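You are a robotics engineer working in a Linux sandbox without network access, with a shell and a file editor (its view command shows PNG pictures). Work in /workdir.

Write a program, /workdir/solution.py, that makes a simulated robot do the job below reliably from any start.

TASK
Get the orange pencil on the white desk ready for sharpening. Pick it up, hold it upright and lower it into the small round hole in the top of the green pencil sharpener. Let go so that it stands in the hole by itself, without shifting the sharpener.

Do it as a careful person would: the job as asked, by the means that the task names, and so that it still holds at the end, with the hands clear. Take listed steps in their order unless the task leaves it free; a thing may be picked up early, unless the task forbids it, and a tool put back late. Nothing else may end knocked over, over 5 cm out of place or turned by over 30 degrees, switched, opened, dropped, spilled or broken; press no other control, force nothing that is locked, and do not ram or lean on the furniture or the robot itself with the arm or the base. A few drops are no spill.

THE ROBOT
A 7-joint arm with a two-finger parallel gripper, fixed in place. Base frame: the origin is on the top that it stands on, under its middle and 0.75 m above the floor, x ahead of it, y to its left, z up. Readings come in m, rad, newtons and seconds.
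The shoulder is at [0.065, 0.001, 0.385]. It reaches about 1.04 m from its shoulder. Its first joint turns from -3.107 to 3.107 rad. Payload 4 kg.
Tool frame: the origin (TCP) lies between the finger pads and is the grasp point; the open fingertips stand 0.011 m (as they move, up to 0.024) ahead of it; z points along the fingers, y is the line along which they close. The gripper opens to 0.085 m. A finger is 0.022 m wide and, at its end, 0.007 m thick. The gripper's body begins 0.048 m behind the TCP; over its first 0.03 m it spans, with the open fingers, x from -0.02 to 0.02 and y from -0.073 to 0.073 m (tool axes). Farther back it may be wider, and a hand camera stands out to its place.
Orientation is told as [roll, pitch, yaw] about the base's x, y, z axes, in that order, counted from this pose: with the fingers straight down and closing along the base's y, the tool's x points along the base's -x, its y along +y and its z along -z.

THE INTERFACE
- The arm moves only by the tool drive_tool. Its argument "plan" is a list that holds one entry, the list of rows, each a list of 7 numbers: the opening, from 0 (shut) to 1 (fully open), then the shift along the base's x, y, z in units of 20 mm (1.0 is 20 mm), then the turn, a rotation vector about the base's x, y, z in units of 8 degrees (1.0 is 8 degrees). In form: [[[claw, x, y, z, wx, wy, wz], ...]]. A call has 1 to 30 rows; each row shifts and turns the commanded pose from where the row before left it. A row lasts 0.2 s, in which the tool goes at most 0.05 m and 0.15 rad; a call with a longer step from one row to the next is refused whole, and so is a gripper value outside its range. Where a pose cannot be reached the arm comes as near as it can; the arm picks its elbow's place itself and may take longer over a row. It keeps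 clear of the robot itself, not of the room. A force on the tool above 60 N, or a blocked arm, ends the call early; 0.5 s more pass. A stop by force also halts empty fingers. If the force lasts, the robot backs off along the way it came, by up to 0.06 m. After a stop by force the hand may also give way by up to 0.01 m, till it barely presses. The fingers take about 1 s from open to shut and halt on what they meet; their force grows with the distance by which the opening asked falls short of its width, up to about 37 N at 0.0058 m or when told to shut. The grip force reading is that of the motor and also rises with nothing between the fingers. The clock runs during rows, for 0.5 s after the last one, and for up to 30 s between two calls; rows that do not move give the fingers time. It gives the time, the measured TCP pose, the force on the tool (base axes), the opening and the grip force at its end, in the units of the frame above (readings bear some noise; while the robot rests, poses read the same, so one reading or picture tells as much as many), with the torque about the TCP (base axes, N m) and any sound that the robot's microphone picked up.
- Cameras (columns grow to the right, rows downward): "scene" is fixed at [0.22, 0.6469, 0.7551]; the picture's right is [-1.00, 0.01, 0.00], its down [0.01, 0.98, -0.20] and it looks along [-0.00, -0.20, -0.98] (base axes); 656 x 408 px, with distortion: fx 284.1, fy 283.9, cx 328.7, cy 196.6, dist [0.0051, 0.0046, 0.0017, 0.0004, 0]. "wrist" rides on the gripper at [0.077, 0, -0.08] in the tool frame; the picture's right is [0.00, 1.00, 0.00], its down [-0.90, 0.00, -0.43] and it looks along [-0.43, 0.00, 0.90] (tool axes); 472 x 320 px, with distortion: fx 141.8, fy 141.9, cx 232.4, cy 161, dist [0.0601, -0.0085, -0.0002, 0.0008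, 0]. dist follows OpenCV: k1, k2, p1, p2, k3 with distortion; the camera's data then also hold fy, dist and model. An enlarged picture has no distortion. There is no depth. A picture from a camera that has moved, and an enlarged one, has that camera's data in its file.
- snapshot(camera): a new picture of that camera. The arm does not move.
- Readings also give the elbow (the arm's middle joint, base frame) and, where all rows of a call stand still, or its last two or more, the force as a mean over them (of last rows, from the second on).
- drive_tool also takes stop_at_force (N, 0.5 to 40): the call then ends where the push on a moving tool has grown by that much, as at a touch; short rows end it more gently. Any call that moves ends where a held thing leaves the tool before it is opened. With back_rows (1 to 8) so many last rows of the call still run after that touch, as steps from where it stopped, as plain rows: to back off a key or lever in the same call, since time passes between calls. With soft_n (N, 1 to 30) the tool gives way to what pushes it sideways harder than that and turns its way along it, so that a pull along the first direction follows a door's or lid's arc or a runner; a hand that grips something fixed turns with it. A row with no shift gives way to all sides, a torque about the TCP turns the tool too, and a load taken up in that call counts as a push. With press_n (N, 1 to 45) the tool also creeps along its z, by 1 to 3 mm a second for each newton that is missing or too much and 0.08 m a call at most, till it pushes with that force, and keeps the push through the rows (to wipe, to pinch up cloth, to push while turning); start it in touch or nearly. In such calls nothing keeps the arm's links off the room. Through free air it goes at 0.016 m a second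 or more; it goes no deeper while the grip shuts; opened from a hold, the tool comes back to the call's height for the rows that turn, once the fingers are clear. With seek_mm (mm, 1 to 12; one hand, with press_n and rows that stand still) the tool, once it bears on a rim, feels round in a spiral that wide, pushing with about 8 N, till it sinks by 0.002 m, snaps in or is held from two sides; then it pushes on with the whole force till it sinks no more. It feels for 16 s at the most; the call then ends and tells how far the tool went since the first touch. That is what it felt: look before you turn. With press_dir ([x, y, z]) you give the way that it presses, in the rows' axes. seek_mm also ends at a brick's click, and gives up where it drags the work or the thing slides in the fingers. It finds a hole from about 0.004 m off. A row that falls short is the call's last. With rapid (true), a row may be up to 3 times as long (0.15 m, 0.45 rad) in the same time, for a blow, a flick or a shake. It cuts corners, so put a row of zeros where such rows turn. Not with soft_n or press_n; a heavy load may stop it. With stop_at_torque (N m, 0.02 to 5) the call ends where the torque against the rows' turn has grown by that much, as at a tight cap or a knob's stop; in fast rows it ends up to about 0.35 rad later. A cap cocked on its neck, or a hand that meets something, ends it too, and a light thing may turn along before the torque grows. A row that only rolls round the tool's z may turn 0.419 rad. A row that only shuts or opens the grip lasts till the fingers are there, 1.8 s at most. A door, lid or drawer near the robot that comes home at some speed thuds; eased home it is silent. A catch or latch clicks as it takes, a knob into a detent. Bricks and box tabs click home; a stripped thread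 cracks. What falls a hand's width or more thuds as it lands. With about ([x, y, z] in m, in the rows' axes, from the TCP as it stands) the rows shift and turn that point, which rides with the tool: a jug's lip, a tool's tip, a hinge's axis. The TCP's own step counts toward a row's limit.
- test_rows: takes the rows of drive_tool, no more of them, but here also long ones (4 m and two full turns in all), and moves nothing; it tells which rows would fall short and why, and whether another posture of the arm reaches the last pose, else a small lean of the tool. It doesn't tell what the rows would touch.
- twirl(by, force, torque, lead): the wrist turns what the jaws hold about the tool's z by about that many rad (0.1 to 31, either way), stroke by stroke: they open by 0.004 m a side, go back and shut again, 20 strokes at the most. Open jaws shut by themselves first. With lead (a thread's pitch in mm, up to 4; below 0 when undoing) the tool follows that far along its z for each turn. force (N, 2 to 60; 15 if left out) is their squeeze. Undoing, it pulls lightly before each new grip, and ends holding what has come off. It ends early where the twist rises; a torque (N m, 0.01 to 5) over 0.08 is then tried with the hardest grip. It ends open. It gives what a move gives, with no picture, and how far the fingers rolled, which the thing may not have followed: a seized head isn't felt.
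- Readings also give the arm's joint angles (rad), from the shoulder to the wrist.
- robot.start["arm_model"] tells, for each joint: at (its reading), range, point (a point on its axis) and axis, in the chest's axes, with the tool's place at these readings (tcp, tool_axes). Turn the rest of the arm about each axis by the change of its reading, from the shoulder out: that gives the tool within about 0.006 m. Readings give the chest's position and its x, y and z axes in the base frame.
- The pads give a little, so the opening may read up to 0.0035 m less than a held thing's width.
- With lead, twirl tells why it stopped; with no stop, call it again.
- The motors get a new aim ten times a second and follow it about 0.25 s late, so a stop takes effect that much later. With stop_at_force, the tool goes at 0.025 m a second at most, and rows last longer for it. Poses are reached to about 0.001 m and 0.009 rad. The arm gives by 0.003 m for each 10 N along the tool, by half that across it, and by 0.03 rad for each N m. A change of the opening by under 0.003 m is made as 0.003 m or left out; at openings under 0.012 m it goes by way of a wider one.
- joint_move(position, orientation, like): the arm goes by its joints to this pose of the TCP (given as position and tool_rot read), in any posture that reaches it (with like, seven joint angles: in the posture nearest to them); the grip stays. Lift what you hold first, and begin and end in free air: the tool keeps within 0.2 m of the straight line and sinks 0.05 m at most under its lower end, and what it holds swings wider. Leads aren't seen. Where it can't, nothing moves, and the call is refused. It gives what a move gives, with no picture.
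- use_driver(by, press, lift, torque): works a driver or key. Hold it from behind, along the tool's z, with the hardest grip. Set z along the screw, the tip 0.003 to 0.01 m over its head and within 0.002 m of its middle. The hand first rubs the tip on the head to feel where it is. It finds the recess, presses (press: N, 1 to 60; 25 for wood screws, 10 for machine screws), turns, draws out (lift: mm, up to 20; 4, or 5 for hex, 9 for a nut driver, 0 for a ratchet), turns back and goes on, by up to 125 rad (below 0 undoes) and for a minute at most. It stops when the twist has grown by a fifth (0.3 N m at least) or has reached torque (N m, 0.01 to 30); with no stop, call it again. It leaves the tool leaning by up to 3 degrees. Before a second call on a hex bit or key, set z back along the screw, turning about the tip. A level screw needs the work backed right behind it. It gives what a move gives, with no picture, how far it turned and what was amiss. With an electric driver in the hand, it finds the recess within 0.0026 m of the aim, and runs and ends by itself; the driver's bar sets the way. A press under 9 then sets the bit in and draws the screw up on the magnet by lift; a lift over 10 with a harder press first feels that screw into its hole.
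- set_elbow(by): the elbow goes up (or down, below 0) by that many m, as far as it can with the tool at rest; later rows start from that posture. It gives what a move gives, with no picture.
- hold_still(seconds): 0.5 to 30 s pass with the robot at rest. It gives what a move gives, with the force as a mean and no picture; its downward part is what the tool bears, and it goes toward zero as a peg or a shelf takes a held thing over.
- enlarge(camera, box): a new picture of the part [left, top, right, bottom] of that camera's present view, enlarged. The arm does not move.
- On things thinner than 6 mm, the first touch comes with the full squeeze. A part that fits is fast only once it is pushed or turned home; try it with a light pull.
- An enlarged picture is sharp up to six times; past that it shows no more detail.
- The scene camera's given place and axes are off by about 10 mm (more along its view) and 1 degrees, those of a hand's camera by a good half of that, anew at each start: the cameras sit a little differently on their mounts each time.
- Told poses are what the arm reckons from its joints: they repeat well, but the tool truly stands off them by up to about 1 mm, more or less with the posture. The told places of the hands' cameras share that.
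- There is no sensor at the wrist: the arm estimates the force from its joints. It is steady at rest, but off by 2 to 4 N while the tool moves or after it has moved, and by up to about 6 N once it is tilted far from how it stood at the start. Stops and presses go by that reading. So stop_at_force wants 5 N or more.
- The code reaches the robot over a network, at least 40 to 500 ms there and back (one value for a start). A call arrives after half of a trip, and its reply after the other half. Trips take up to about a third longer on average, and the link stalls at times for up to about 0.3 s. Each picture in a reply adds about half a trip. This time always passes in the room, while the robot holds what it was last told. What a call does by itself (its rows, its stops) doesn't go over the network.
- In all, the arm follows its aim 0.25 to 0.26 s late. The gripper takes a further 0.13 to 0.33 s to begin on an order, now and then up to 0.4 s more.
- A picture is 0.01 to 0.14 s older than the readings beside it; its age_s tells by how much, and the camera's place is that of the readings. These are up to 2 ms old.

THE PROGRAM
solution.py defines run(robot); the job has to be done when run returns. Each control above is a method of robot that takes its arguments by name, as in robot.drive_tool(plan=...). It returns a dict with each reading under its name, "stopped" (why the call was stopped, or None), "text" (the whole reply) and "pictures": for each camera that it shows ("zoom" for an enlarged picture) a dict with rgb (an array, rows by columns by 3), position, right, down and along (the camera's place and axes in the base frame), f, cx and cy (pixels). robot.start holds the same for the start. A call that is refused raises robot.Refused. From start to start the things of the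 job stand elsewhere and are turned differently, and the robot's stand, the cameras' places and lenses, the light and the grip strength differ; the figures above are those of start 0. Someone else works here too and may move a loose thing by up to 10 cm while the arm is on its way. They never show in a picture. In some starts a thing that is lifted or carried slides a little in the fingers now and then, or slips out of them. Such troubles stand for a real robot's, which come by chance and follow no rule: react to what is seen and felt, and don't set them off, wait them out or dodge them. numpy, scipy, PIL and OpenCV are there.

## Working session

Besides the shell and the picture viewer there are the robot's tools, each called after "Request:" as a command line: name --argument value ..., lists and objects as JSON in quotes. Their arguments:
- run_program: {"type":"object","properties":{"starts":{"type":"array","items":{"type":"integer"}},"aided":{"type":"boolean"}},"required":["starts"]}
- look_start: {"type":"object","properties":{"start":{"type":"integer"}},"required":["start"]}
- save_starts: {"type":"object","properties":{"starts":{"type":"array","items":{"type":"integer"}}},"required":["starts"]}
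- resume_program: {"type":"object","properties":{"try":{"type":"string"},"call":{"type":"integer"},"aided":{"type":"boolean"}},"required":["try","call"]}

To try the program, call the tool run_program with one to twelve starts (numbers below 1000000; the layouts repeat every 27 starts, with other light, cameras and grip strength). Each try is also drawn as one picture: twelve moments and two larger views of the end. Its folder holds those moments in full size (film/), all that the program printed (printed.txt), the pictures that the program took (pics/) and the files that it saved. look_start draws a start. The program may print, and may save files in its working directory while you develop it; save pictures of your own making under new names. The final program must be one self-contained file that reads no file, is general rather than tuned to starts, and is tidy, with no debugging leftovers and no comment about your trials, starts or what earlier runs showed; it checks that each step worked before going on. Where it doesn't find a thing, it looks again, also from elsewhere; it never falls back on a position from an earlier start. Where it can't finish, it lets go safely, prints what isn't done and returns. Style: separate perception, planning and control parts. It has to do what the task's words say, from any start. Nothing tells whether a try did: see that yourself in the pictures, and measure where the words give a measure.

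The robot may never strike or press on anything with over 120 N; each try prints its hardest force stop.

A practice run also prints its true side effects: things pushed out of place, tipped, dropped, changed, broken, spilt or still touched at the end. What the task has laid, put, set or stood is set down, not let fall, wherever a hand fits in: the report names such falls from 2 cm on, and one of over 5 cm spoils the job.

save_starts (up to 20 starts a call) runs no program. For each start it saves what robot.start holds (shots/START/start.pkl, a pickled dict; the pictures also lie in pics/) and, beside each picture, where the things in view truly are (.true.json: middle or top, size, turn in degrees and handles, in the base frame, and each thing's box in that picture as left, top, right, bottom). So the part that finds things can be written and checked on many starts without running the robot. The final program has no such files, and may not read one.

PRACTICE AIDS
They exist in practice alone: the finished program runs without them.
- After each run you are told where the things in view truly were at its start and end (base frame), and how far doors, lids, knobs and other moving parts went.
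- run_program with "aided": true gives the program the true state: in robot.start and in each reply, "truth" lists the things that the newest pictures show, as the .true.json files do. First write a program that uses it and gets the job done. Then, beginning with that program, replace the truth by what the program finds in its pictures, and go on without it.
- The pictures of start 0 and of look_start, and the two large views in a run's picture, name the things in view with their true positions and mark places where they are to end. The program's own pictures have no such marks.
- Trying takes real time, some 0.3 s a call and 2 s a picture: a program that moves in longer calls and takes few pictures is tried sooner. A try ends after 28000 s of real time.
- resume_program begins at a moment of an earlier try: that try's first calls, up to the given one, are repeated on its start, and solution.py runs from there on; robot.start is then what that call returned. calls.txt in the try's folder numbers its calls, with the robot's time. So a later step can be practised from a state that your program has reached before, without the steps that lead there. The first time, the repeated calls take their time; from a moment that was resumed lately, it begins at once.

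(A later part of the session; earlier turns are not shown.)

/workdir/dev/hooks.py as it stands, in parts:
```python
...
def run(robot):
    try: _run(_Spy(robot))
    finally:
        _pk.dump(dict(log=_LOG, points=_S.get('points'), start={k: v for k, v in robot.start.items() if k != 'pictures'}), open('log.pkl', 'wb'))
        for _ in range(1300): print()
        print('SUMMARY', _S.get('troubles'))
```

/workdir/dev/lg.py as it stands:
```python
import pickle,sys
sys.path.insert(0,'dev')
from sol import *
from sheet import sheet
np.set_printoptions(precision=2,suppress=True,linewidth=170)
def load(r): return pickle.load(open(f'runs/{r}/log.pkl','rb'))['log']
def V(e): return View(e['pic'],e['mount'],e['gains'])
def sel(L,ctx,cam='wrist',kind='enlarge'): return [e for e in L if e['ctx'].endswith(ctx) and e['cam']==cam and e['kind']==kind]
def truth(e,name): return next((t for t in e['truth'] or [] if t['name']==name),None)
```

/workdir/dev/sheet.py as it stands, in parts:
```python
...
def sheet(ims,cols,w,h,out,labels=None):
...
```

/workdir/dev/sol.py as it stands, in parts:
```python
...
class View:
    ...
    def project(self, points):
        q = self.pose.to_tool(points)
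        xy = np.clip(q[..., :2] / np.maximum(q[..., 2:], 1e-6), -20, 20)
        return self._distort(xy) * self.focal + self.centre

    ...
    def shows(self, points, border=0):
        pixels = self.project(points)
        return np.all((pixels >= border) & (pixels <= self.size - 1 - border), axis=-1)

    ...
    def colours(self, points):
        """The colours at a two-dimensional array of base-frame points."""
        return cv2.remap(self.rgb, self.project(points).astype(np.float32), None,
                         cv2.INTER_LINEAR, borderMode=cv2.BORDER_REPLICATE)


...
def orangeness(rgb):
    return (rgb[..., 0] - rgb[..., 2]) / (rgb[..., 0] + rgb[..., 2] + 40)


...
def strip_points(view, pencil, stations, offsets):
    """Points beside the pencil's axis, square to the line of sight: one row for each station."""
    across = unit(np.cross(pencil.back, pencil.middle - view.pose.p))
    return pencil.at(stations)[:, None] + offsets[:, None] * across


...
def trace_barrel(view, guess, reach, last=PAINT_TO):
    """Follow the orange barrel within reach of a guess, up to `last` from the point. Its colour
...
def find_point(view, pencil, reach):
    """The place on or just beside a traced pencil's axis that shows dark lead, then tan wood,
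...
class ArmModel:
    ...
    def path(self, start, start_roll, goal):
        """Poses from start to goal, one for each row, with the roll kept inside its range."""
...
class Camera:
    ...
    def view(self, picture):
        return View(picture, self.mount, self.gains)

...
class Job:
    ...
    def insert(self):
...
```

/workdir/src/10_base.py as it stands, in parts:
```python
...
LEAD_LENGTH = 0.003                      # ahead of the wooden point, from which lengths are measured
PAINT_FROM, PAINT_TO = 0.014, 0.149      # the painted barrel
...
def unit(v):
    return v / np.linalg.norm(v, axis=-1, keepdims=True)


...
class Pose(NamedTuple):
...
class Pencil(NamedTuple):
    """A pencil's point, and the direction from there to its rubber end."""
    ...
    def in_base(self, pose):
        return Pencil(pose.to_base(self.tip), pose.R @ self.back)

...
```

```bash
cd /workdir && sed -i 's/range(1300): print()/range(2500): print()/' dev/hooks.py; cat > dev/say.sh <<'E'
#!/bin/bash
for r in "$@"; do echo "== $r"; grep -v '^  #\|^\.\.\.\|check_by\|fit_pencil\|^$\|lies_between_fingers True\|calibrate_hand\|A step failed\|confirm_mouth' runs/$r/printed.txt | sed -e 's/ mid \[[^]]*\]//g' -e 's/| base[^|]*|/|/' | cut -c1-220; done
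E
chmod +x dev/say.sh; dev/say.sh 011_start11 011_start16 011_start18
```

```text
== 011_start11
* calibrate mount [-0.   2.   3.7  3.9  1.2  2.7] mouth [195.  335.5 125.2]
* find_pencil tip [226.9 714.2   3.7] back [ 898.8 -438.4   -0. ]TRUE [0.307, 0.676, 0.004] yaw 154.0 tilt 0 z [0.0, 0.008]
* plan_grasp st 0.060 lean 7 w 0.085 off -0.035 gap 0.0082
* approach tip [226.9 714.4   3.7] back [ 898.8 -438.4   -0. ]TRUE [0.307, 0.676, 0.004] yaw 154.0 tilt 0 z [0.0, 0.008]
* TROUBLE in ['pick'] the fingers closed on nothing
* find_pencil tip [216.4 682.9   3.7] back [ 923.2 -384.4    0. ]TRUE [0.298, 0.65, 0.004] yaw 157.0 tilt 36 z [-0.002, 0.009]
* plan_grasp st 0.090 lean 0 w 0.040 off -0.012 gap 0.0063
* approach tip [216.4 684.    3.7] back [ 923.2 -384.4    0. ]TRUE [0.298, 0.65, 0.004] yaw 157.0 tilt 36 z [-0.002, 0.009]
* pick held tip [86.6  0.2 21. ] back [-1000.     -5.3     2. ] | tip-mouth [ 19.3 336.1 -91.3] TRUE [0.294, 0.639, 0.034] yaw 157.0 tilt 51 z [0.029, 0.039]
* plan_side az-45 -71 scene az-45 -5
* TROUBLE in ['insert', 'line_up', 'measure_hold'] the pencil has slid in the fingers
* lay_down 
* find_pencil tip [150.5 537.    3.7] back [ 758.  -652.2    0. ]TRUE [0.218, 0.48, 0.004] yaw 139.0 tilt 18 z [-0.001, 0.009]
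* plan_grasp st 0.080 lean 15 w 0.028 off 0.000 gap 0.0250
* lies_between_fingers False
* plan_grasp st 0.080 lean 15 w 0.028 off 0.000 gap 0.0250
* plan_grasp st 0.080 lean 15 w 0.028 off 0.000 gap 0.0612
* approach tip [109.5 598.5   3.7] back [ 755.6 -655.     0. ]TRUE [0.176, 0.541, 0.004] yaw 139.0 tilt 18 z [-0.001, 0.009]
* pick held tip [64.6  0.1 40.8] back [-965.8    9.9 -259. ] | tip-mouth [-84.5 261.  -91.4] TRUE [0.176, 0.541, 0.034] yaw 140.0 tilt 39 z [0.028, 0.039]
* plan_side az-45 -81 scene az-45 -5
* measure_hold held tip [67.6  0.6 39. ] back [-973.8   -4.4 -227.3] | tip-mouth [ 3.1  0.1 28.5] TRUE [0.196, 0.339, 0.24] yaw -53.0 tilt 89 z [0.153, 0.326]
* measure_hold held tip [67.2 -0.3 39.3] back [-972.7    1.9 -232. ] | tip-mouth [-0.2  0.3 12. ] TRUE [0.194, 0.337, 0.223] yaw 4.0 tilt 90 z [0.137, 0.309]
* stands_in_hole TrueTRUE [0.201, 0.336, 0.171] yaw 174.0 tilt 95 z [0.085, 0.257]
The pencil stands in the sharpener.
SUMMARY ['the fingers closed on nothing', 'the pencil has slid in the fingers']
== 011_start16
* calibrate mount [  1.3   0.8 -12.2  -7.1  -4.1   4.9] mouth [230.2 370.9 125.3]
* find_pencil tip [414.2 595.4   3.7] back [-664.8  747.     0. ]TRUE [0.356, 0.661, 0.004] yaw -48.0 tilt 0 z [0.0, 0.008]
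* plan_grasp st 0.050 lean 7 w 0.028 off 0.000 gap 0.0070
* approach tip [415.4 595.1   3.7] back [-667.1  744.9    0. ]TRUE [0.356, 0.661, 0.004] yaw -48.0 tilt 0 z [0.0, 0.008]
* pick held tip [37.6  0.4 27.1] back [-992.6   -4.  -121.7] | tip-mouth [183.9 225.4 -92. ] TRUE [0.357, 0.661, 0.034] yaw -49.0 tilt 11 z [0.029, 0.038]
* lay_down 
* find_pencil tip [371.4 493.1   3.7] back [-910.8  412.9   -0. ]TRUE [0.291, 0.529, 0.004] yaw -24.0 tilt 36 z [-0.002, 0.009]
* plan_grasp st 0.090 lean 15 w 0.028 off 0.000 gap 0.0242
* lies_between_fingers False
* plan_grasp st 0.090 lean 15 w 0.028 off 0.000 gap 0.0241
* plan_grasp st 0.080 lean 15 w 0.028 off 0.000 gap 0.0550
* approach tip [430.  473.4   3.7] back [-914.2  405.3    0. ]TRUE [0.349, 0.509, 0.004] yaw -24.0 tilt 36 z [-0.002, 0.009]
* pick held tip [64.9  0.3 40.5] back [-966.4   -4.5 -257.1] | tip-mouth [197.6 102.8 -91.4] TRUE [0.348, 0.509, 0.034] yaw -24.0 tilt 21 z [0.029, 0.039]
* plan_side az-45 -64 scene az-45 97
* measure_hold held tip [63.6 -0.  41.2] back [-966.5   -3.  -256.6] | tip-mouth [-0.9  0.3 31.1] TRUE [0.23, 0.371, 0.242] yaw 50.0 tilt 90 z [0.156, 0.328]
* measure_hold held tip [63.7  0.5 40.5] back [-968.    -3.3 -251. ] | tip-mouth [ 0.3  0.2 12.1] TRUE [0.231, 0.371, 0.223] yaw 154.0 tilt 90 z [0.137, 0.309]
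* stands_in_hole TrueTRUE [0.226, 0.375, 0.171] yaw -39.0 tilt 85 z [0.085, 0.257]
The pencil stands in the sharpener.
SUMMARY None
== 011_start18
* calibrate mount [  3.   -3.9 -14.9  -4.4  -6.9  -3.4] mouth [265.7 336.4 125. ]
* find_pencil tip [278.9 585.3   3.7] back [371.5 928.4   0. ]TRUE [0.31, 0.665, 0.004] yaw -112.0 tilt 0 z [0.0, 0.008]
* plan_grasp st 0.080 lean 0 w 0.028 off 0.000 gap 0.0392
* approach tip [278.5 583.3   3.7] back [374.4 927.3   0. ]TRUE [0.31, 0.665, 0.004] yaw -112.0 tilt 0 z [0.0, 0.008]
* pick held tip [78.3 -0.2 21.1] back [-999.9  -12.1   -0.1] | tip-mouth [ 13.7 249.  -91.7] TRUE [0.311, 0.666, 0.033] yaw -112.0 tilt 5 z [0.029, 0.038]
* plan_side az-45 -91 scene az-45 8
* measure_hold held tip [77.7 -0.8 23.5] back [-1000.     -6.      7.1] | tip-mouth [-1.5  2.  29.3] TRUE [0.262, 0.336, 0.24] yaw 43.0 tilt 90 z [0.154, 0.326]
* measure_hold held tip [77.5 -0.4 23.3] back [-1000.     -5.3     7. ] | tip-mouth [-0.1 -0.2 11.7] TRUE [0.265, 0.334, 0.223] yaw 108.0 tilt 90 z [0.137, 0.309]
* TROUBLE in ['insert'] stopped in row 7: the force on the tool changed by as much as was asked; the commanded pose now lies on the row's line, as far along as the tool got
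* TROUBLE in ['insert', 'measure_hold'] the pencil has slid in the fingers
* lay_down 
* find_pencil tip [239.5 555.6   3.7] back [ 633.1 -774.    -0. ]TRUE [0.295, 0.486, 0.004] yaw 129.0 tilt 0 z [0.0, 0.008]
* plan_grasp st 0.080 lean 15 w 0.028 off 0.000 gap 0.0369
* approach tip [240.  555.4   3.7] back [ 631.9 -775.    -0. ]TRUE [0.295, 0.486, 0.004] yaw 129.0 tilt 0 z [0.0, 0.008]
* pick held tip [64.   1.  41.4] back [-964.6   -5.7 -263.8] | tip-mouth [-23.8 217.1 -91.5] TRUE [0.295, 0.486, 0.033] yaw 128.0 tilt 8 z [0.029, 0.038]
* plan_side az-45 99 scene az-45 7
* measure_hold held tip [64.1  2.6 41.9] back [-962.1  -29.6 -271. ] | tip-mouth [ 2.7  1.3 31. ] TRUE [0.266, 0.336, 0.242] yaw 58.0 tilt 90 z [0.156, 0.329]
* measure_hold held tip [63.8  2.5 41.7] back [-962.   -33.3 -271.1] | tip-mouth [-0.3  0.3 11.9] TRUE [0.265, 0.336, 0.223] yaw 137.0 tilt 89 z [0.137, 0.309]
* stands_in_hole TrueTRUE [0.276, 0.336, 0.17] yaw 180.0 tilt 83 z [0.084, 0.255]
The pencil stands in the sharpener.
SUMMARY ['stopped in row 7: the force on the tool chang', 'the pencil has slid in the fingers']
```

```bash
cd /workdir && awk '/approach tip/{c++} c==1' runs/011_start11/printed.txt | grep "'pick'\|TROUBLE" | cut -c1-100 | sed -n 1,40p; awk '/plan_side/{c++} c==1' runs/011_start11/printed.txt | cut -c1-200 | head -24; echo; awk '/plan_side/{c++} c==1' runs/011_start18/printed.txt | cut -c1-250 | head -30
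```

```text
  #64 ['pick'] rows 5 t 51.3 p [257.2 661.1  17.1] F [-0.1, 0.4, 0.3] w 0.0852/0 q [1.21, 1.35, -0.0
  #65 ['pick'] rows 4 t 52.7 p [257.4 662.1  13.2] F [-0.6, -0.2, 0.9] w 0.0852/0 q [1.2, 1.37, -0.0
  #66 ['pick'] rows 2 t 53.7 p [257.  660.8  14.2] F [-0.6, 0.6, 0.6] w 0.0852/0 q [1.22, 1.35, -0.0
  #67 ['pick'] rows 1 t 55.0 p [257.  660.9  14.2] F [-0.7, 0.6, 0.6] w 0.0812/0 q [1.22, 1.35, -0.0
  #68 ['pick'] rows 2 t 56.0 p [256.9 660.8  16.3] F [-0.1, 0.8, 0.8] w 0.0812/0 q [1.22, 1.35, -0.0
  #69 ['pick'] rows 1 t 57.3 p [257.  660.8  16.2] F [0.0, 0.7, 1.0] w 0.0772/0 q [1.22, 1.35, -0.03
  #70 ['pick'] rows 2 t 58.3 p [258.4 661.4  17.3] F [0.2, 0.3, 0.5] w 0.0772/0 q [1.21, 1.35, -0.04
  #71 ['pick'] rows 1 t 59.6 p [258.5 661.3  18.1] F [0.7, -0.4, 0.1] w 0.0732/0 q [1.21, 1.35, -0.0
  #72 ['pick'] rows 2 t 60.6 p [257.4 661.5  18.1] F [-1.0, 0.0, 0.5] w 0.0732/0 q [1.22, 1.36, -0.0
  #73 ['pick'] rows 1 t 61.8 p [257.4 661.5  18. ] F [-0.8, 0.1, 0.4] w 0.0692/0 q [1.22, 1.36, -0.0
  #74 ['pick'] rows 2 t 62.8 p [258.2 660.1  20.1] F [0.1, -0.4, -0.3] w 0.0692/0 q [1.21, 1.34, -0.
  #75 ['pick'] rows 1 t 64.1 p [258.1 660.1  19.9] F [0.1, -0.1, -0.2] w 0.0652/0 q [1.21, 1.34, -0.
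  #76 ['pick'] rows 2 t 65.1 p [258.4 661.3  20.9] F [0.5, -0.4, -0.6] w 0.0652/0 q [1.21, 1.34, -0.
  #77 ['pick'] rows 1 t 66.1 p [257.4 661.5  20.7] F [0.5, -0.3, 0.3] w 0.0612/0 q [1.22, 1.34, -0.0
  #78 ['pick'] rows 2 t 67.1 p [258.8 661.1  22. ] F [0.1, -0.2, 0.0] w 0.0612/0 q [1.21, 1.34, -0.0
  #79 ['pick'] rows 1 t 68.3 p [258.8 661.1  21.8] F [-0.1, -0.1, 0.2] w 0.0572/0 q [1.21, 1.34, -0.
  #80 ['pick'] rows 2 t 69.3 p [258.4 660.1  23.2] F [0.1, -0.7, -0.5] w 0.0572/0 q [1.21, 1.33, -0.
  #81 ['pick'] rows 1 t 70.3 p [258.2 660.1  22.9] F [0.4, 0.1, 0.1] w 0.0532/0 q [1.21, 1.33, -0.04
  #82 ['pick'] rows 1 t 71.5 p [258.2 660.1  22.9] F [0.2, -0.2, 0.1] w 0.0492/0 q [1.21, 1.33, -0.0
  #83 ['pick'] rows 2 t 72.5 p [258.6 661.2  23.9] F [1.0, -0.5, -0.8] w 0.0492/0 q [1.21, 1.34, -0.
  #84 ['pick'] rows 1 t 73.8 p [258.6 661.1  23.9] F [0.5, -1.1, -1.1] w 0.0452/0 q [1.21, 1.34, -0.
  #85 ['pick'] rows 2 t 74.8 p [258.3 660.3  24.7] F [1.0, -0.2, 0.1] w 0.0452/0 q [1.21, 1.33, -0.0
  #86 ['pick'] rows 1 t 76.0 p [258.3 660.3  24.5] F [0.1, 0.0, 0.7] w 0.0412/0 q [1.21, 1.34, -0.04
  #87 ['pick'] rows 1 t 77.2 p [258.3 660.3  24.5] F [0.0, -0.1, 0.9] w 0.0372/0 q [1.21, 1.34, -0.0
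  #88 ['pick'] rows 2 t 78.2 p [258.4 660.4  25.9] F [-0.2, 0.1, 0.1] w 0.0372/0 q [1.21, 1.33, -0.0
  #89 ['pick'] rows 1 t 79.4 p [258.4 660.4  25.8] F [-0.2, 0.3, 0.3] w 0.0332/0 q [1.21, 1.33, -0.0
  #90 ['pick'] rows 1 t 80.6 p [258.4 660.4  25.7] F [-0.3, -0.2, 0.3] w 0.0292/0 q [1.21, 1.33, -0.
  #91 ['pick'] rows 1 t 81.6 p [258.4 660.4  25.7] F [-0.4, 0.1, 0.1] w 0.0252/0 q [1.21, 1.33, -0.0
  #92 ['pick'] rows 2 t 82.6 p [258.3 661.   25.6] F [0.7, 0.3, 0.1] w 0.0252/0 q [1.21, 1.33, -0.04
  #93 ['pick'] rows 1 t 83.8 p [258.4 661.   25.6] F [0.8, 0.1, 0.1] w 0.0212/0 q [1.21, 1.33, -0.04
  #94 ['pick'] rows 2 t 84.8 p [258.2 660.9  26.7] F [0.4, 0.3, -0.1] w 0.0212/0 q [1.21, 1.33, -0.0
  #95 ['pick'] rows 1 t 85.8 p [258.2 660.9  26.6] F [0.6, 0.2, 0.0] w 0.0172/0 q [1.21, 1.33, -0.04
  #96 ['pick'] rows 1 t 86.8 p [258.2 660.9  26.6] F [0.5, 0.2, 0.1] w 0.0132/0 q [1.21, 1.33, -0.04
  #97 ['pick'] rows 1 t 88.2 p [258.5 662.   30.6] F [-1.6, -0.2, 3.8] w 0.0000/14 q [1.21, 1.33, -0
* TROUBLE in ['pick'] the fingers closed on nothing
* plan_side az-45 -71 scene az-45 -5
  #149 ['line_up'] rows 9 t 135.3 p [251.6 485.  108.3] F [0.6, 0.3, -0.3] w 0.0068/24 q [1.15, 0.86, 0.02, 1.58, -0.16, 0.7, 1.46] model [1.59, 0.7, 1.43]  
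  #150 ['line_up'] rows 9 t 137.7 p [252.  484.5 138.6] F [0.3, -0.4, -0.5] w 0.0068/23 q [0.95, 0.87, 0.01, 1.55, -0.56, 0.88, 1.07] model [1.56, 0.87, 1.07]  
  #151 ['line_up'] rows 9 t 140.1 p [251.9 484.4 169. ] F [0.4, -0.2, -1.1] w 0.0068/23 q [0.79, 0.95, -0.01, 1.47, -0.79, 1.17, 0.68] model [1.48, 1.16, 0.69]  
  #152 ['line_up'] rows 9 t 142.5 p [252.2 484.9 200. ] F [1.3, -1.3, -2.1] w 0.0068/24 q [0.68, 1.09, -0.01, 1.36, -0.94, 1.46, 0.31] model [1.38, 1.45, 0.31]  
  #153 ['line_up'] rows 9 t 144.9 p [251.8 484.8 229.5] F [1.4, -1.0, -2.7] w 0.0068/24 q [0.62, 1.24, -0.04, 1.26, -1.08, 1.71, -0.07] model [1.28, 1.73, -0.05]  
  #154 ['line_up'] rows 9 t 147.3 p [212.7 325.6 241.3] F [1.0, -1.0, -2.2] w 0.0068/23 q [0.46, 1.18, 0.07, 1.7, -0.91, 1.79, -0.15] model [1.71, 1.73, -0.19]  
* check_by_wrist None
* check_by_scene True
* confirm_mouth mouth [195.  335.5 125.2] scene True [-0.5  0.7 -0.2 -0.9 -2.9 -3.6] TRUE [0.194, 0.336, 0.085]
* fit_pencil traces [41, 128]
* TROUBLE in ['insert', 'line_up', 'measure_hold'] the pencil has slid in the fingers
A step failed: the pencil has slid in the fingers.
  #161 ['back_off'] rows 7 t 150.2 p [213.  325.7 316. ] F [1.5, -1.8, -2.2] w 0.0068/23 q [0.42, 1.01, 0.01, 1.76, -0.9, 1.82, -0.28] model [1.77, 1.8, -0.27]  
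  #162 ['lay_down'] rows 10 t 153.0 p [224.  370.6 277.4] F [0.9, -1.7, -1.2] w 0.0068/23 q [0.51, 0.83, -0.04, 1.73, -0.84, 1.47, 0.11] model [1.74, 1.48, 0.13]  
  #163 ['lay_down'] rows 10 t 155.6 p [235.2 416.1 239.5] F [-0.6, -1.3, -1.1] w 0.0064/24 q [0.7, 0.69, -0.09, 1.7, -0.66, 1.11, 0.49] model [1.71, 1.14, 0.53]  
  #164 ['lay_down'] rows 10 t 158.2 p [245.6 460.7 200.7] F [-0.2, 0.0, -0.4] w 0.0064/23 q [0.97, 0.68, -0.1, 1.63, -0.24, 0.86, 0.88] model [1.64, 0.87, 0.93]  
  #165 ['lay_down'] rows 9 t 160.7 p [216.  477.5  73.9] F [0.7, 1.1, -0.3] w 0.0064/23 q [1.19, 0.91, -0.09, 1.66, 0.14, 0.58, 1.05] model [1.66, 0.58, 1.15]  
  #166 ['lay_down'] rows 18 t 164.9 p [216.8 477.5  26.1] F [-0.3, 0.5, 0.7] w 0.0064/24 q [1.21, 1.0, -0.07, 1.65, 0.12, 0.5, 1.06] model [1.65, 0.49, 1.15]  
  #167 ['back_off'] rows 1 t 166.1 p [216.7 477.5  26.1] F [-0.4, 1.1, 0.5] w 0.0200/0 q [1.21, 1.0, -0.07, 1.65, 0.13, 0.5, 1.07] model [1.65, 0.49, 1.16]  
  #168 ['back_off'] rows 8 t 168.3 p [216.7 478.1 128.9] F [-1.5, -0.2, -0.3] w 0.0200/0 q [1.18, 0.8, -0.11, 1.64, 0.12, 0.7, 1.07] model [1.65, 0.69, 1.16]  
* lay_down 
  #169 ['survey'] rows 8 t 170.5 p [166.4 431.4 369.3] F [-0.5, 0.3, -1.1] w 0.0200/0 q [1.18, 0.09, -0.22, 2.01, 0.2, 0.59, 1.24] model [2.01, 0.59, 1.25]  
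  #172 ['survey'] rows 4 t 172.2 p [242.8 460.4 395.9] F [0.1, 0.7, 0.1] w 0.0200/0 q [1.02, 0.17, -0.2, 1.81, 0.06, 0.69, 1.53] model [1.82, 0.69, 1.57]  

* plan_side az-45 -91 scene az-45 8
  #71 ['line_up'] rows 10 t 67.0 p [346.7 473.7 105.7] F [-2.2, 0.7, 1.0] w 0.0068/22 q [0.79, 0.95, -0.35, 1.46, 0.31, 0.78, 2.67] model [1.47, 0.75, 2.97]  
  #72 ['line_up'] rows -1 t 68.9 p [347.  473.9 105.8] F [-1.1, 0.7, 0.9] w 0.0068/22 q [0.95, 0.92, -0.06, 1.46, -0.03, 0.75, 2.93] model [1.47, 0.75, 2.98]  
  #73 ['line_up'] rows 10 t 71.5 p [347.2 474.2 131. ] F [-1.2, 0.9, 1.6] w 0.0068/22 q [0.77, 0.89, -0.08, 1.51, -0.45, 0.78, 2.31] model [1.53, 0.79, 2.36]  
  #74 ['line_up'] rows 10 t 74.1 p [347.4 473.7 155.8] F [-1.6, -0.5, 1.4] w 0.0068/21 q [0.65, 0.93, -0.04, 1.51, -0.81, 0.96, 1.72] model [1.52, 0.97, 1.74]  
  #75 ['line_up'] rows 9 t 76.6 p [347.2 473.7 178.3] F [-1.6, 1.1, -0.2] w 0.0068/21 q [0.56, 1.0, -0.0, 1.48, -1.01, 1.19, 1.18] model [1.49, 1.18, 1.18]  
  #76 ['line_up'] rows 9 t 79.0 p [347.9 473.7 201.2] F [-0.5, -0.4, -0.6] w 0.0068/21 q [0.5, 1.12, 0.0, 1.42, -1.14, 1.42, 0.62] model [1.43, 1.41, 0.63]  
  #77 ['line_up'] rows 9 t 81.5 p [347.2 473.9 222.9] F [1.1, 0.1, -0.8] w 0.0068/22 q [0.45, 1.24, -0.04, 1.35, -1.23, 1.62, 0.06] model [1.36, 1.64, 0.08]  
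  #78 ['line_up'] rows 9 t 83.9 p [279.1 320.2 232. ] F [1.5, 1.4, 0.8] w 0.0068/22 q [0.29, 1.19, 0.09, 1.78, -1.06, 1.73, -0.1] model [1.79, 1.65, -0.12]  
* check_by_wrist None
* check_by_scene True
* confirm_mouth mouth [265.7 336.4 125. ] scene True [  5.    1.1 -10.   -0.9   7.3  -9. ] TRUE [0.265, 0.336, 0.085]
* fit_pencil traces [63, 128]
* measure_hold held tip [77.7 -0.8 23.5] mid [-8.3 -1.3 24.1] back [-1000.     -6.      7.1] | base tip [264.2 338.4 154.3] mid [263.1 338.3 240.3] back [-12.4  -1.3 999.9] | tip-mouth [-1.5  2.  29.3] TRUE [0.262, 0.336, 0.24] yaw 43.0 tilt 90 z [0.
  #86 ['line_up'] rows 4 t 87.0 p [281.6 318.8 214.1] F [1.1, -0.5, 2.7] w 0.0068/22 q [0.28, 1.24, 0.09, 1.75, -1.06, 1.73, -0.09] model [1.76, 1.65, -0.12]  
* fit_pencil traces [62, 128]
* measure_hold held tip [77.5 -0.4 23.3] mid [-8.5 -0.8 24. ] back [-1000.     -5.3     7. ] | base tip [265.6 336.2 136.7] mid [265.4 336.4 222.7] back [  -2.1    3.  1000. ] | tip-mouth [-0.1 -0.2 11.7] TRUE [0.265, 0.334, 0.223] yaw 108.0 tilt 90 
  #90 ['insert'] rows 9 t 90.1 p [281.7 319.2 198.1] F [0.3, -0.7, 2.6] w 0.0068/21 q [0.29, 1.28, 0.1, 1.72, -1.07, 1.74, -0.08] model [1.73, 1.65, -0.11]  
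  #91 ['insert'] rows 8 t 92.0 p [281.5 318.3 191.1] F [0.0, -0.7, 2.1] w 0.0064/22 q [0.28, 1.3, 0.1, 1.71, -1.07, 1.73, -0.07] model [1.72, 1.65, -0.1] stopped in row 7: the force on the tool changed by as much as was asked; the commanded pose now 
* TROUBLE in ['insert'] stopped in row 7: the force on the tool changed by as much as was asked; the commanded pose now lies on the row's line, as far along as the tool got
A step failed: stopped in row 7: the force on the tool changed by as much as was asked; the commanded pose now lies on the row's line, as far along as the tool got.
  #92 ['back_off'] rows 10 t 94.7 p [281.2 318.2 317.5] F [0.1, 0.0, -0.2] w 0.0064/21 q [0.24, 0.99, 0.04, 1.84, -1.05, 1.77, -0.24] model [1.86, 1.73, -0.25]  
* fit_pencil traces [94, 125]
* TROUBLE in ['insert', 'measure_hold'] the pencil has slid in the fingers
A step failed: the pencil has slid in the fingers.
  #96 ['back_off'] rows 2 t 96.3 p [281.3 318.2 317.2] F [0.0, -0.2, -0.4] w 0.0064/22 q [0.24, 0.99, 0.04, 1.84, -1.05, 1.77, -0.24] model [1.85, 1.73, -0.25]  
  #97 ['lay_down'] rows 10 t 99.0 p [344.3 473.  240.4] F [0.2, 0.0, 0.4] w 0.0064/21 q [0.45, 1.16, -0.04, 1.4, -1.2, 1.57, -0.11] model [1.41, 1.59, -0.1]  
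  #98 ['lay_down'] rows 10 t 101.7 p [334.8 472.2 195.3] F [0.6, 0.0, 1.2] w 0.0064/21 q [0.57, 1.0, 0.04, 1.51, -1.1, 1.28, 0.26] model [1.53, 1.25, 0.26]  
  #99 ['lay_down'] rows 9 t 104.1 p [326.7 471.9 155.1] F [0.3, 1.1, 1.2] w 0.0064/21 q [0.72, 0.91, 0.06, 1.59, -0.94, 0.98, 0.59] model [1.6, 0.94, 0.56]  
  #100 ['lay_down'] rows 9 t 106.5 p [319.  470.9 115.1] F [0.5, 0.6, 0.7] w 0.0064/21 q [0.93, 0.87, 0.1, 1.6, -0.64, 0.74, 0.94] model [1.61, 0.69, 0.86]  
```

```bash
cd /workdir && python - <<'E'
import sys; sys.path.insert(0,'dev')
from lg import *
ims=[];lab=[]
for r,ns in (('011_start11',range(155,161)),('011_start18',range(87,96))):
  for e in load(r):
    if e['n'] in ns and (e['kind']=='enlarge'):
        t=truth(e,'pencil'); print(r,e['n'],e['ctx'],e['cam'],t and (t['centre'],t['foot_top_z']))
        ims.append(e['pic']['rgb']); lab.append(f"{e['n']} {e['cam']}")
sheet(ims[:8],4,390,265,'dev/o.png',lab)
E
```

```text
011_start11 157 insert/line_up/confirm_mouth/check_by_scene/find_ring scene ([0.193, 0.335, 0.242], [0.156, 0.328])
011_start11 159 insert/line_up/measure_hold/trace_point wrist ([0.193, 0.335, 0.242], [0.156, 0.328])
011_start11 160 insert/line_up/measure_hold scene ([0.193, 0.335, 0.242], [0.156, 0.328])
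011_start18 88 insert/line_up/measure_hold/trace_point wrist ([0.265, 0.334, 0.223], [0.137, 0.309])
011_start18 89 insert/line_up/measure_hold scene ([0.265, 0.334, 0.223], [0.137, 0.309])
011_start18 94 insert/measure_hold/trace_point wrist ([0.264, 0.335, 0.295], [0.209, 0.382])
011_start18 95 insert/measure_hold scene ([0.264, 0.335, 0.295], [0.209, 0.381])
```

View /workdir/dev/o.png

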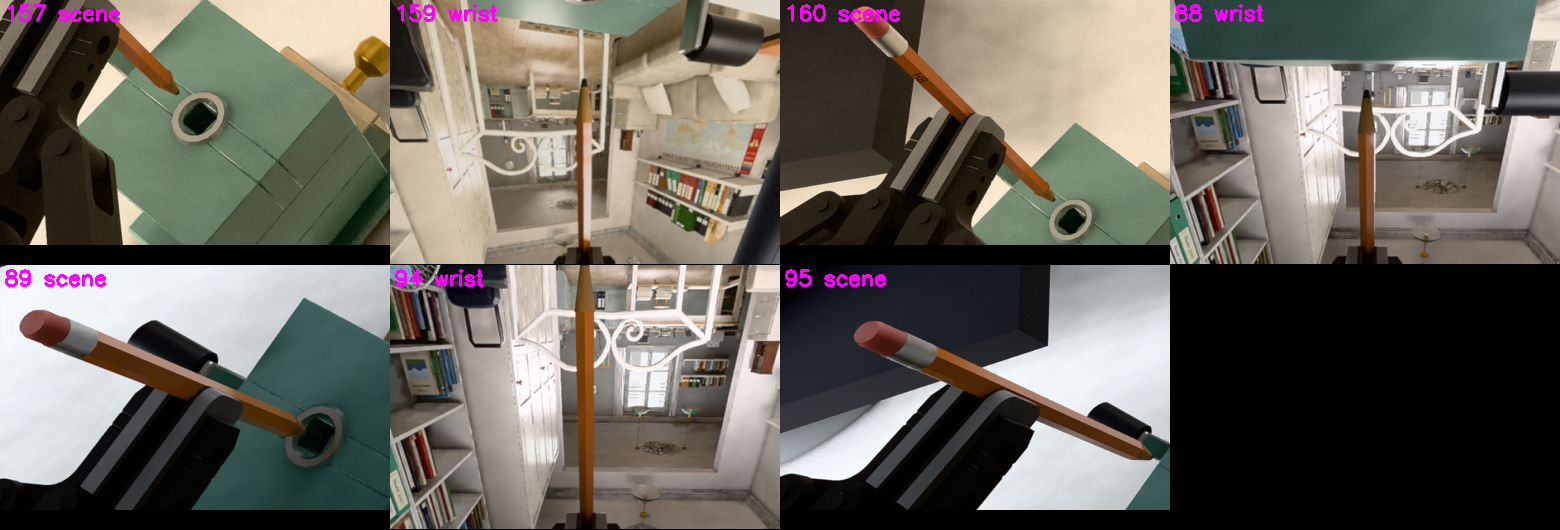

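```bash
cd /workdir && python - <<'E'
import sys; sys.path.insert(0,'dev')
from lg import *
e=[e for e in load('011_start11') if e['n']==159][0]
v=V(e); G=Pencil(*e['held']).in_base(Pose(*e['pose']))
tb=trace_barrel(v,G,.008,.075); print(1000*tb.seen,1000*tb.pencil.tip,1000*G.tip)
tip=find_point(v,tb.pencil,.035); print(1000*tip)
im=e['pic']['rgb'].copy(); s=2
im=cv2.resize(im,None,fx=s,fy=s,interpolation=cv2.INTER_CUBIC)
for q,c in zip(v.project(np.array([*tb.seen,tip,G.tip,tb.pencil.tip])),[(0,255,0),(0,255,0),(255,0,255),(0,0,255),(0,255,255)]): cv2.circle(im,tuple((q*s).astype(int).tolist()),4,c,1)
pts=strip_points(v,tb.pencil,np.arange(-.04,.075,.0001),np.arange(-.008,.008,.0001))
st=np.clip(v.colours(pts),0,255).astype(np.uint8).transpose(1,0,2)
W=max(im.shape[1],st.shape[1]); o=np.zeros((im.shape[0]+st.shape[0],W,3),np.uint8); o[:im.shape[0],:im.shape[1]]=im; o[im.shape[0]:,:st.shape[1]]=st
cv2.imwrite('dev/o.png',o[...,::-1])
E
```

```text
[[195.61 338.58 172.69]
 [195.44 338.45 226.69]] [195.66 338.62 154.69] [194.06 335.28 154.68]
[195.57 338.55 184.89]
```

View /workdir/dev/o.png

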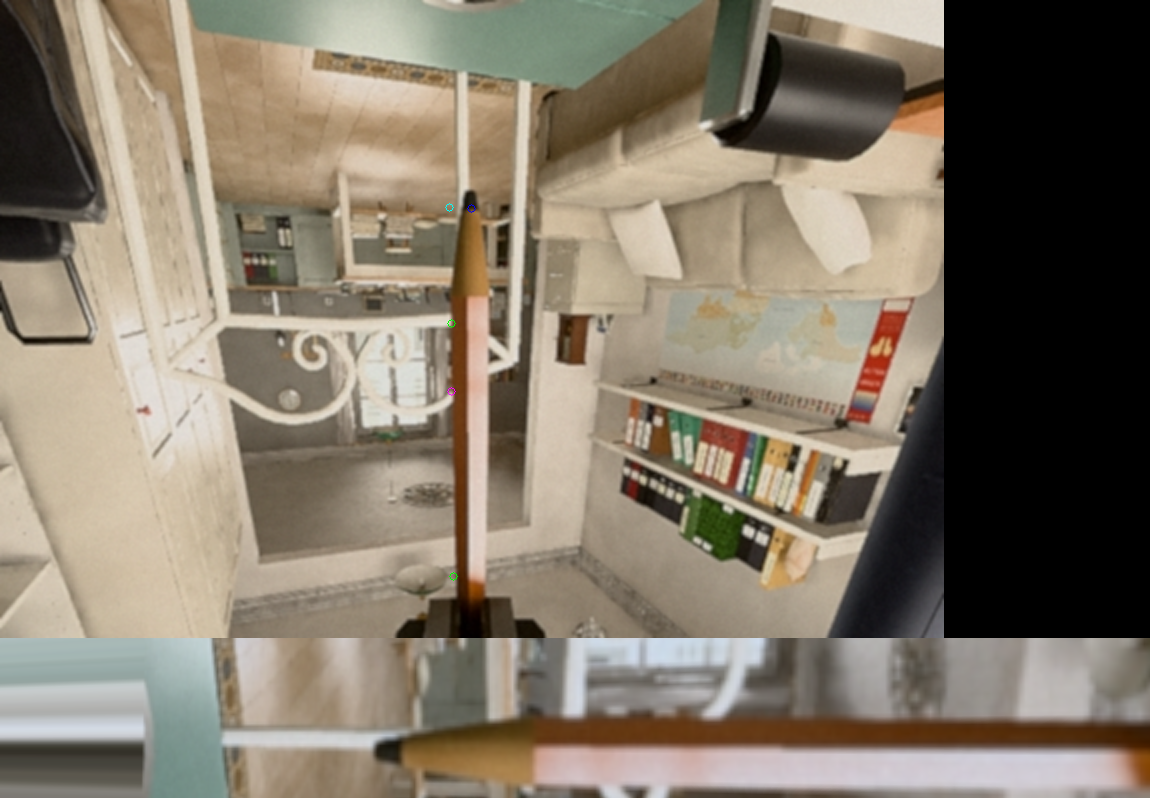

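```bash
cd /workdir && cat dev/ds.py | head -30; cat > dev/p1.py <<'E'
from lg import *
import glob
def scores(view,pencil,reach=.035,side=30):
    step = 0.0002
    stations = np.arange(-reach - LEAD_LENGTH, reach + PAINT_FROM + 0.01, step)
    points = strip_points(view, pencil, stations, np.arange(-side, side+1) * step)
    rgb = cv2.blur(view.colours(points), (3, 1))
    count = round(2 * reach / step)
    def over(image, first, last, combine=np.mean):
        windows = np.lib.stride_tricks.sliding_window_view(image, round((last - first) / step), axis=0)
        return combine(windows, axis=-1)[round((LEAD_LENGTH + first) / step):][:count]
    red = rgb[..., 0] + 10
    tint = rgb[..., 1:] / red[..., None]
    lead = 1 - over(red, -0.0016, 0) / over(red, 0, 0.0016)
    paint = np.linalg.norm(over(tint, PAINT_FROM - 0.004, PAINT_FROM) - over(tint, PAINT_FROM, PAINT_FROM + 0.004),axis=-1)
    wood = over(orangeness(rgb) * view.shows(points), 0.002, PAINT_FROM-.001, np.min)
    wood2 = over(orangeness(rgb) * view.shows(points), 0.002, PAINT_FROM+.004, np.min)
    wt=over(tint,.003,.012); ws=over(tint,.003,.012,np.std).sum(-1)
    leadcol=over(orangeness(rgb),-.0022,-.0006); dark=over(red,-.0022,-.0006)/over(red,.003,.012)
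    return dict(lead=lead,paint=paint,wood=wood,wood2=wood2,g=wt[...,0],b=wt[...,1],ws=ws,leadcol=leadcol,dark=dark),points[round(LEAD_LENGTH/step):][:count]
def cases():
  for f in sorted(glob.glob('runs/0*_start*/log.pkl')):
    r=f.split('/')[1]
    if r<'006': continue
    for e in load(r):
        if e['kind']=='enlarge' and e['cam']=='wrist' and e['held'] is not None and ('trace_point' in e['ctx'] or e['ctx'].endswith('measure_hold') or e['ctx'].endswith('pick')):
            h=Pencil(*e['held']); h=Pencil(h.tip*[1,0,1],unit(h.back*[1,0,1]))
            yield r,e,V(e),h.in_base(Pose(*e['pose']))
if __name__=='__main__':
  T=[];ims=[]
  for r,e,v,G in cases():
    F,pts=scores(v,G); s=(F['lead']+np.minimum(F['paint'],.2))*(F['lead']>.25)*(F['paint']>.04)*(F['wood']>.08)
    d=np.linalg.norm(pts-G.tip,axis=-1); near=d<.006
    k=np.unravel_index(np.argmax(s*near),s.shape); far=np.linalg.norm(pts-pts[k],axis=-1)>.004; j=np.unravel_index(np.argmax(s*far),s.shape)
    T.append([s[k],s[j]]+[F[n][k] for n in F])
    if s[k]<.5 or s[j]>.35: print(r,e['n'],'true %.2f'%s[k],np.array([F[n][k] for n in F]),'false %.2f'%s[j],np.array([F[n][j] for n in F]),(1000*(pts[j]-G.tip)@G.back).round())
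  T=np.array(T); print(len(T),list(F)); print(np.percentile(T[T[:,0]>.4],[0,2,10,50,90,98,100],axis=0))
E
python dev/p1.py
```

```text
from lg import *
import glob
def samples(pats=('005','006')):
    D=[]
    for f in sorted(sum([glob.glob(f'runs/{p}_start*/log.pkl') for p in pats],[])):
        r=f.split('/')[1]; L=load(r)
        for e in sel(L,'trace_point'):
            t=truth(e,'pencil')
            if not t: continue
            c=np.array(t['centre']); pose=Pose(*e['pose'])
            if e['held'] is not None: g=Pencil(*e['held']).in_base(pose); T=Pencil(c-g.back*.086,g.back)
            else:
                a=np.radians(t['yaw']); b=-np.array([np.cos(a),np.sin(a),0]); c[2]=PENCIL_RADIUS; T=g=Pencil(c-b*.086,b)
            if e['held'] is not None: last=(np.array([0,0,.022])-e['held'][0])@e['held'][1]-.015
            else: last=(pose.to_base(np.array([0,0,.022]))-g.tip)@g.back-.015
            D.append(dict(run=r,n=e['n'],ctx=e['ctx'].split('/')[-2],view=V(e),guess=g,true=T,last=last))
    return D
if __name__=='__main__':
    D=samples(); pickle.dump(D,open('dev/ds.pkl','wb')); print(len(D))
    bad=[];good=[]
    for d in D:
        ok=trace_front(d['view'],d['guess'],.008,d['last']); (good if ok else bad).append(d)
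    print(len(bad),[(d['run'][-2:],d['n'],d['ctx'][:4]) for d in bad])
    seen=set(); ims=[]
    for d in bad+good:
        k=(d['run'],d['ctx'],any(d is b for b in bad))
        if k in seen or (d['ctx']!='refine_held' and not k[2]): continue
        seen.add(k)
        im=d['view'].colours(strip_points(d['view'],d['guess'],np.arange(-.015,.075,.0002),np.arange(-.01,.01,.0002)))
        im=np.clip(im,0,255).astype(np.uint8).copy(); cv2.putText(im,d['run'][9:]+('x' if k[2] else ''),(2,16),0,.6,(255,0,255),2); ims.append(im)
006_start1 91 true 0.94 [ 0.75  0.19  0.43  0.43  0.63  0.23  0.02 -0.01  0.22] false 0.69 [0.49 0.68 0.09 0.09 0.77 0.62 0.06 0.02 0.63] 11.0
006_start1 95 true 0.98 [ 0.8   0.18  0.46  0.45  0.64  0.16  0.02 -0.15  0.16] false 0.57 [0.37 0.75 0.11 0.1  0.79 0.67 0.15 0.25 0.8 ] 19.0
006_start15 153 true 0.57 [ 0.37  0.44  0.08 -0.14  0.61  0.38  0.38  0.16  0.5 ] false 0.87 [0.67 0.23 0.34 0.34 0.66 0.26 0.03 0.14 0.19] 9.0
006_start15 161 true 0.00 [0.01 0.46 0.   0.   0.6  0.23 0.03 0.24 0.95] false 0.90 [0.71 0.19 0.46 0.46 0.66 0.21 0.02 0.13 0.27] 9.0
006_start15 236 true 0.87 [0.68 0.18 0.46 0.46 0.64 0.19 0.03 0.14 0.31] false 0.57 [ 0.37  0.46  0.09 -0.15  0.61  0.36  0.32  0.17  0.72] 15.0
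006_start15 240 true 0.93 [0.79 0.14 0.47 0.47 0.66 0.15 0.02 0.03 0.19] false 0.64 [0.53 0.12 0.09 0.09 0.51 0.24 0.08 0.06 2.55] -2.0
006_start2 103 true 0.88 [0.72 0.16 0.28 0.18 0.72 0.43 0.01 0.   0.26] false 0.36 [0.31 0.05 0.12 0.1  0.73 0.54 0.06 0.13 1.04] 10.0
006_start2 111 true 0.85 [0.7  0.16 0.27 0.18 0.72 0.43 0.01 0.   0.28] false 0.46 [0.34 0.12 0.1  0.08 0.75 0.57 0.08 0.13 1.04] 10.0
006_start2 161 true 0.89 [ 0.7   0.19  0.3   0.17  0.71  0.41  0.01 -0.01  0.25] false 0.76 [ 0.68  0.09  0.08  0.08  0.83  0.68  0.11 -0.1   0.33] -17.0
006_start2 169 true 0.90 [ 0.71  0.19  0.28  0.17  0.7   0.4   0.01 -0.01  0.24] false 0.44 [0.28 0.17 0.08 0.08 0.81 0.66 0.16 0.21 0.79] -7.0
006_start4 65 true 0.90 [0.71 0.18 0.42 0.42 0.64 0.2  0.04 0.03 0.22] false 0.67 [0.51 0.16 0.09 0.09 0.72 0.56 0.07 0.15 0.43] 10.0
006_start5 61 true 0.79 [0.6  0.19 0.39 0.39 0.68 0.31 0.01 0.12 0.29] false 0.54 [0.47 0.07 0.09 0.09 0.78 0.67 0.04 0.14 0.33] 16.0
006_start5 65 true 0.88 [0.72 0.16 0.43 0.43 0.67 0.25 0.01 0.1  0.21] false 0.42 [0.36 0.06 0.34 0.33 0.58 0.25 0.12 0.35 0.29] 14.0
006_start5 69 true 0.86 [0.7  0.16 0.42 0.42 0.68 0.26 0.02 0.08 0.22] false 0.44 [0.35 0.09 0.3  0.26 0.59 0.28 0.16 0.33 0.25] 13.0
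006_start6 164 true 0.80 [0.64 0.16 0.33 0.33 0.71 0.4  0.01 0.1  0.34] false 0.51 [0.31 0.23 0.08 0.08 0.85 0.74 0.03 0.07 0.72] -8.0
006_start6 172 true 0.83 [0.68 0.16 0.32 0.32 0.72 0.42 0.01 0.09 0.34] false 0.52 [0.33 0.19 0.08 0.08 0.82 0.68 0.11 0.08 0.71] -9.0
007_start0 83 true 0.79 [0.72 0.06 0.41 0.41 0.68 0.28 0.05 0.14 0.32] false 0.42 [0.25 0.17 0.09 0.09 0.82 0.73 0.05 0.15 0.68] 15.0
007_start2 128 true 0.95 [0.75 0.3  0.34 0.34 0.7  0.38 0.01 0.   0.25] false 0.53 [0.33 0.27 0.39 0.19 0.56 0.23 0.05 0.4  0.64] 13.0
007_start2 132 true 0.90 [ 0.7   0.26  0.36  0.36  0.69  0.34  0.01 -0.11  0.27] false 0.61 [0.41 0.21 0.29 0.18 0.64 0.37 0.08 0.36 0.5 ] 14.0
007_start3 127 true 0.95 [ 0.76  0.19  0.4   0.4   0.66  0.27  0.02 -0.09  0.39] false 0.36 [0.3  0.06 0.08 0.08 0.73 0.53 0.21 0.16 0.71] 5.0
007_start6 143 true 0.87 [ 0.72  0.16  0.42  0.42  0.68  0.22  0.01 -0.06  0.27] false 0.49 [0.29 0.28 0.12 0.12 0.8  0.69 0.04 0.25 0.74] 16.0
008_start15 95 true 0.92 [0.72 0.2  0.35 0.35 0.7  0.34 0.03 0.08 0.24] false 0.55 [0.35 0.22 0.11 0.02 0.68 0.48 0.08 0.22 1.14] 29.0
008_start20 115 true 0.85 [ 0.65  0.27  0.3   0.12  0.7   0.38  0.02 -0.01  0.3 ] false 0.40 [0.32 0.08 0.11 0.11 0.79 0.72 0.05 0.32 0.61] 13.0
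008_start20 119 true 0.90 [ 0.7   0.33  0.34  0.12  0.66  0.33  0.02 -0.06  0.24] false 0.51 [0.4  0.11 0.11 0.11 0.78 0.71 0.04 0.36 0.51] 14.0
008_start24 76 true 0.92 [0.72 0.2  0.42 0.42 0.65 0.25 0.02 0.04 0.21] false 0.54 [0.34 0.53 0.11 0.03 0.49 0.22 0.4  0.4  0.96] 26.0
008_start24 80 true 0.96 [ 0.78  0.18  0.43  0.43  0.66  0.21  0.01 -0.03  0.17] false 0.61 [0.41 0.6  0.1  0.05 0.56 0.26 0.41 0.5  0.84] 29.0
008_start8 72 true 0.86 [0.68 0.19 0.35 0.35 0.67 0.33 0.02 0.13 0.43] false 0.75 [ 0.63  0.13  0.09  0.09  0.73  0.51  0.16 -0.1   0.5 ] -5.0
008_start8 76 true 0.86 [ 0.73  0.13  0.4   0.4   0.66  0.27  0.02 -0.09  0.36] false 0.74 [ 0.55  0.19  0.1   0.1   0.71  0.51  0.16 -0.04  0.44] 10.0
008_start8 80 true 0.87 [ 0.72  0.15  0.39  0.39  0.66  0.28  0.01 -0.09  0.35] false 0.64 [0.45 0.2  0.09 0.09 0.69 0.52 0.16 0.05 0.58] 12.0
008_start8 84 true 0.88 [ 0.73  0.15  0.38  0.38  0.66  0.28  0.02 -0.09  0.38] false 0.63 [0.43 0.22 0.08 0.08 0.7  0.53 0.16 0.05 0.58] 11.0
011_start11 159 true 0.84 [0.64 0.31 0.36 0.12 0.69 0.33 0.03 0.13 0.29] false 0.52 [0.32 0.27 0.09 0.09 0.82 0.68 0.04 0.02 0.79] -16.0
011_start11 240 true 0.84 [0.64 0.22 0.34 0.34 0.71 0.39 0.02 0.14 0.28] false 0.36 [0.31 0.05 0.22 0.22 0.68 0.47 0.1  0.18 0.72] 11.0
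011_start11 244 true 0.73 [0.53 0.2  0.36 0.36 0.69 0.35 0.01 0.11 0.39] false 0.52 [0.32 0.23 0.28 0.17 0.62 0.37 0.07 0.23 0.71] 14.0
011_start12 88 true 0.87 [ 0.75  0.12  0.47  0.47  0.62  0.12  0.03 -0.03  0.22] false 0.51 [0.33 0.18 0.11 0.11 0.42 0.31 0.26 0.42 0.8 ] 19.0
011_start12 92 true 0.84 [ 0.72  0.11  0.44  0.44  0.63  0.11  0.05 -0.08  0.25] false 0.52 [0.37 0.15 0.1  0.1  0.45 0.32 0.26 0.39 0.74] 22.0
011_start16 71 true 0.87 [0.75 0.12 0.45 0.38 0.61 0.2  0.02 0.05 0.22] false 0.50 [0.3  0.68 0.09 0.06 0.77 0.69 0.03 0.34 0.75] 15.0
011_start16 155 true 0.87 [ 0.67  0.22  0.34  0.16  0.7   0.34  0.02 -0.02  0.28] false 0.40 [0.32 0.09 0.08 0.05 0.81 0.78 0.02 0.28 0.66] 14.0
011_start16 159 true 0.96 [ 0.76  0.2   0.38  0.21  0.66  0.27  0.03 -0.02  0.2 ] false 0.85 [0.73 0.11 0.12 0.08 0.66 0.5  0.33 0.13 0.75] 11.0
011_start18 84 true 0.84 [0.71 0.13 0.42 0.42 0.61 0.19 0.01 0.03 0.28] false 0.47 [0.27 0.26 0.1  0.1  0.73 0.56 0.15 0.05 1.18] 6.0
011_start18 94 true 0.47 [0.36 0.12 0.14 0.14 0.75 0.63 0.03 0.14 1.06] false 0.68 [0.48 0.21 0.36 0.36 0.67 0.35 0.01 0.43 0.53] -31.0
011_start18 156 true 0.92 [0.79 0.13 0.47 0.47 0.62 0.17 0.01 0.02 0.24] false 0.49 [0.29 0.43 0.11 0.09 0.66 0.49 0.33 0.3  0.86] 13.0
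011_start18 160 true 0.91 [ 0.78  0.13  0.48  0.48  0.61  0.13  0.01 -0.01  0.23] false 0.53 [0.33 0.44 0.09 0.09 0.8  0.72 0.02 0.32 0.56] 14.0
70 ['lead', 'paint', 'wood', 'wood2', 'g', 'b', 'ws', 'leadcol', 'dark']
[[ 0.47  0.    0.36  0.06  0.08 -0.14  0.61  0.11  0.01 -0.15  0.16]
 [ 0.63  0.    0.43  0.1   0.18  0.12  0.61  0.12  0.01 -0.11  0.17]
 [ 0.79  0.    0.62  0.13  0.29  0.17  0.62  0.19  0.01 -0.07  0.21]
 [ 0.87  0.42  0.71  0.19  0.37  0.36  0.68  0.33  0.02  0.03  0.27]
 [ 0.94  0.67  0.76  0.31  0.44  0.44  0.71  0.42  0.03  0.13  0.38]
 [ 0.96  0.82  0.79  0.34  0.47  0.47  0.73  0.46  0.05  0.14  0.48]
 [ 0.98  0.87  0.8   0.44  0.48  0.48  0.75  0.63  0.38  0.16  1.06]]
```

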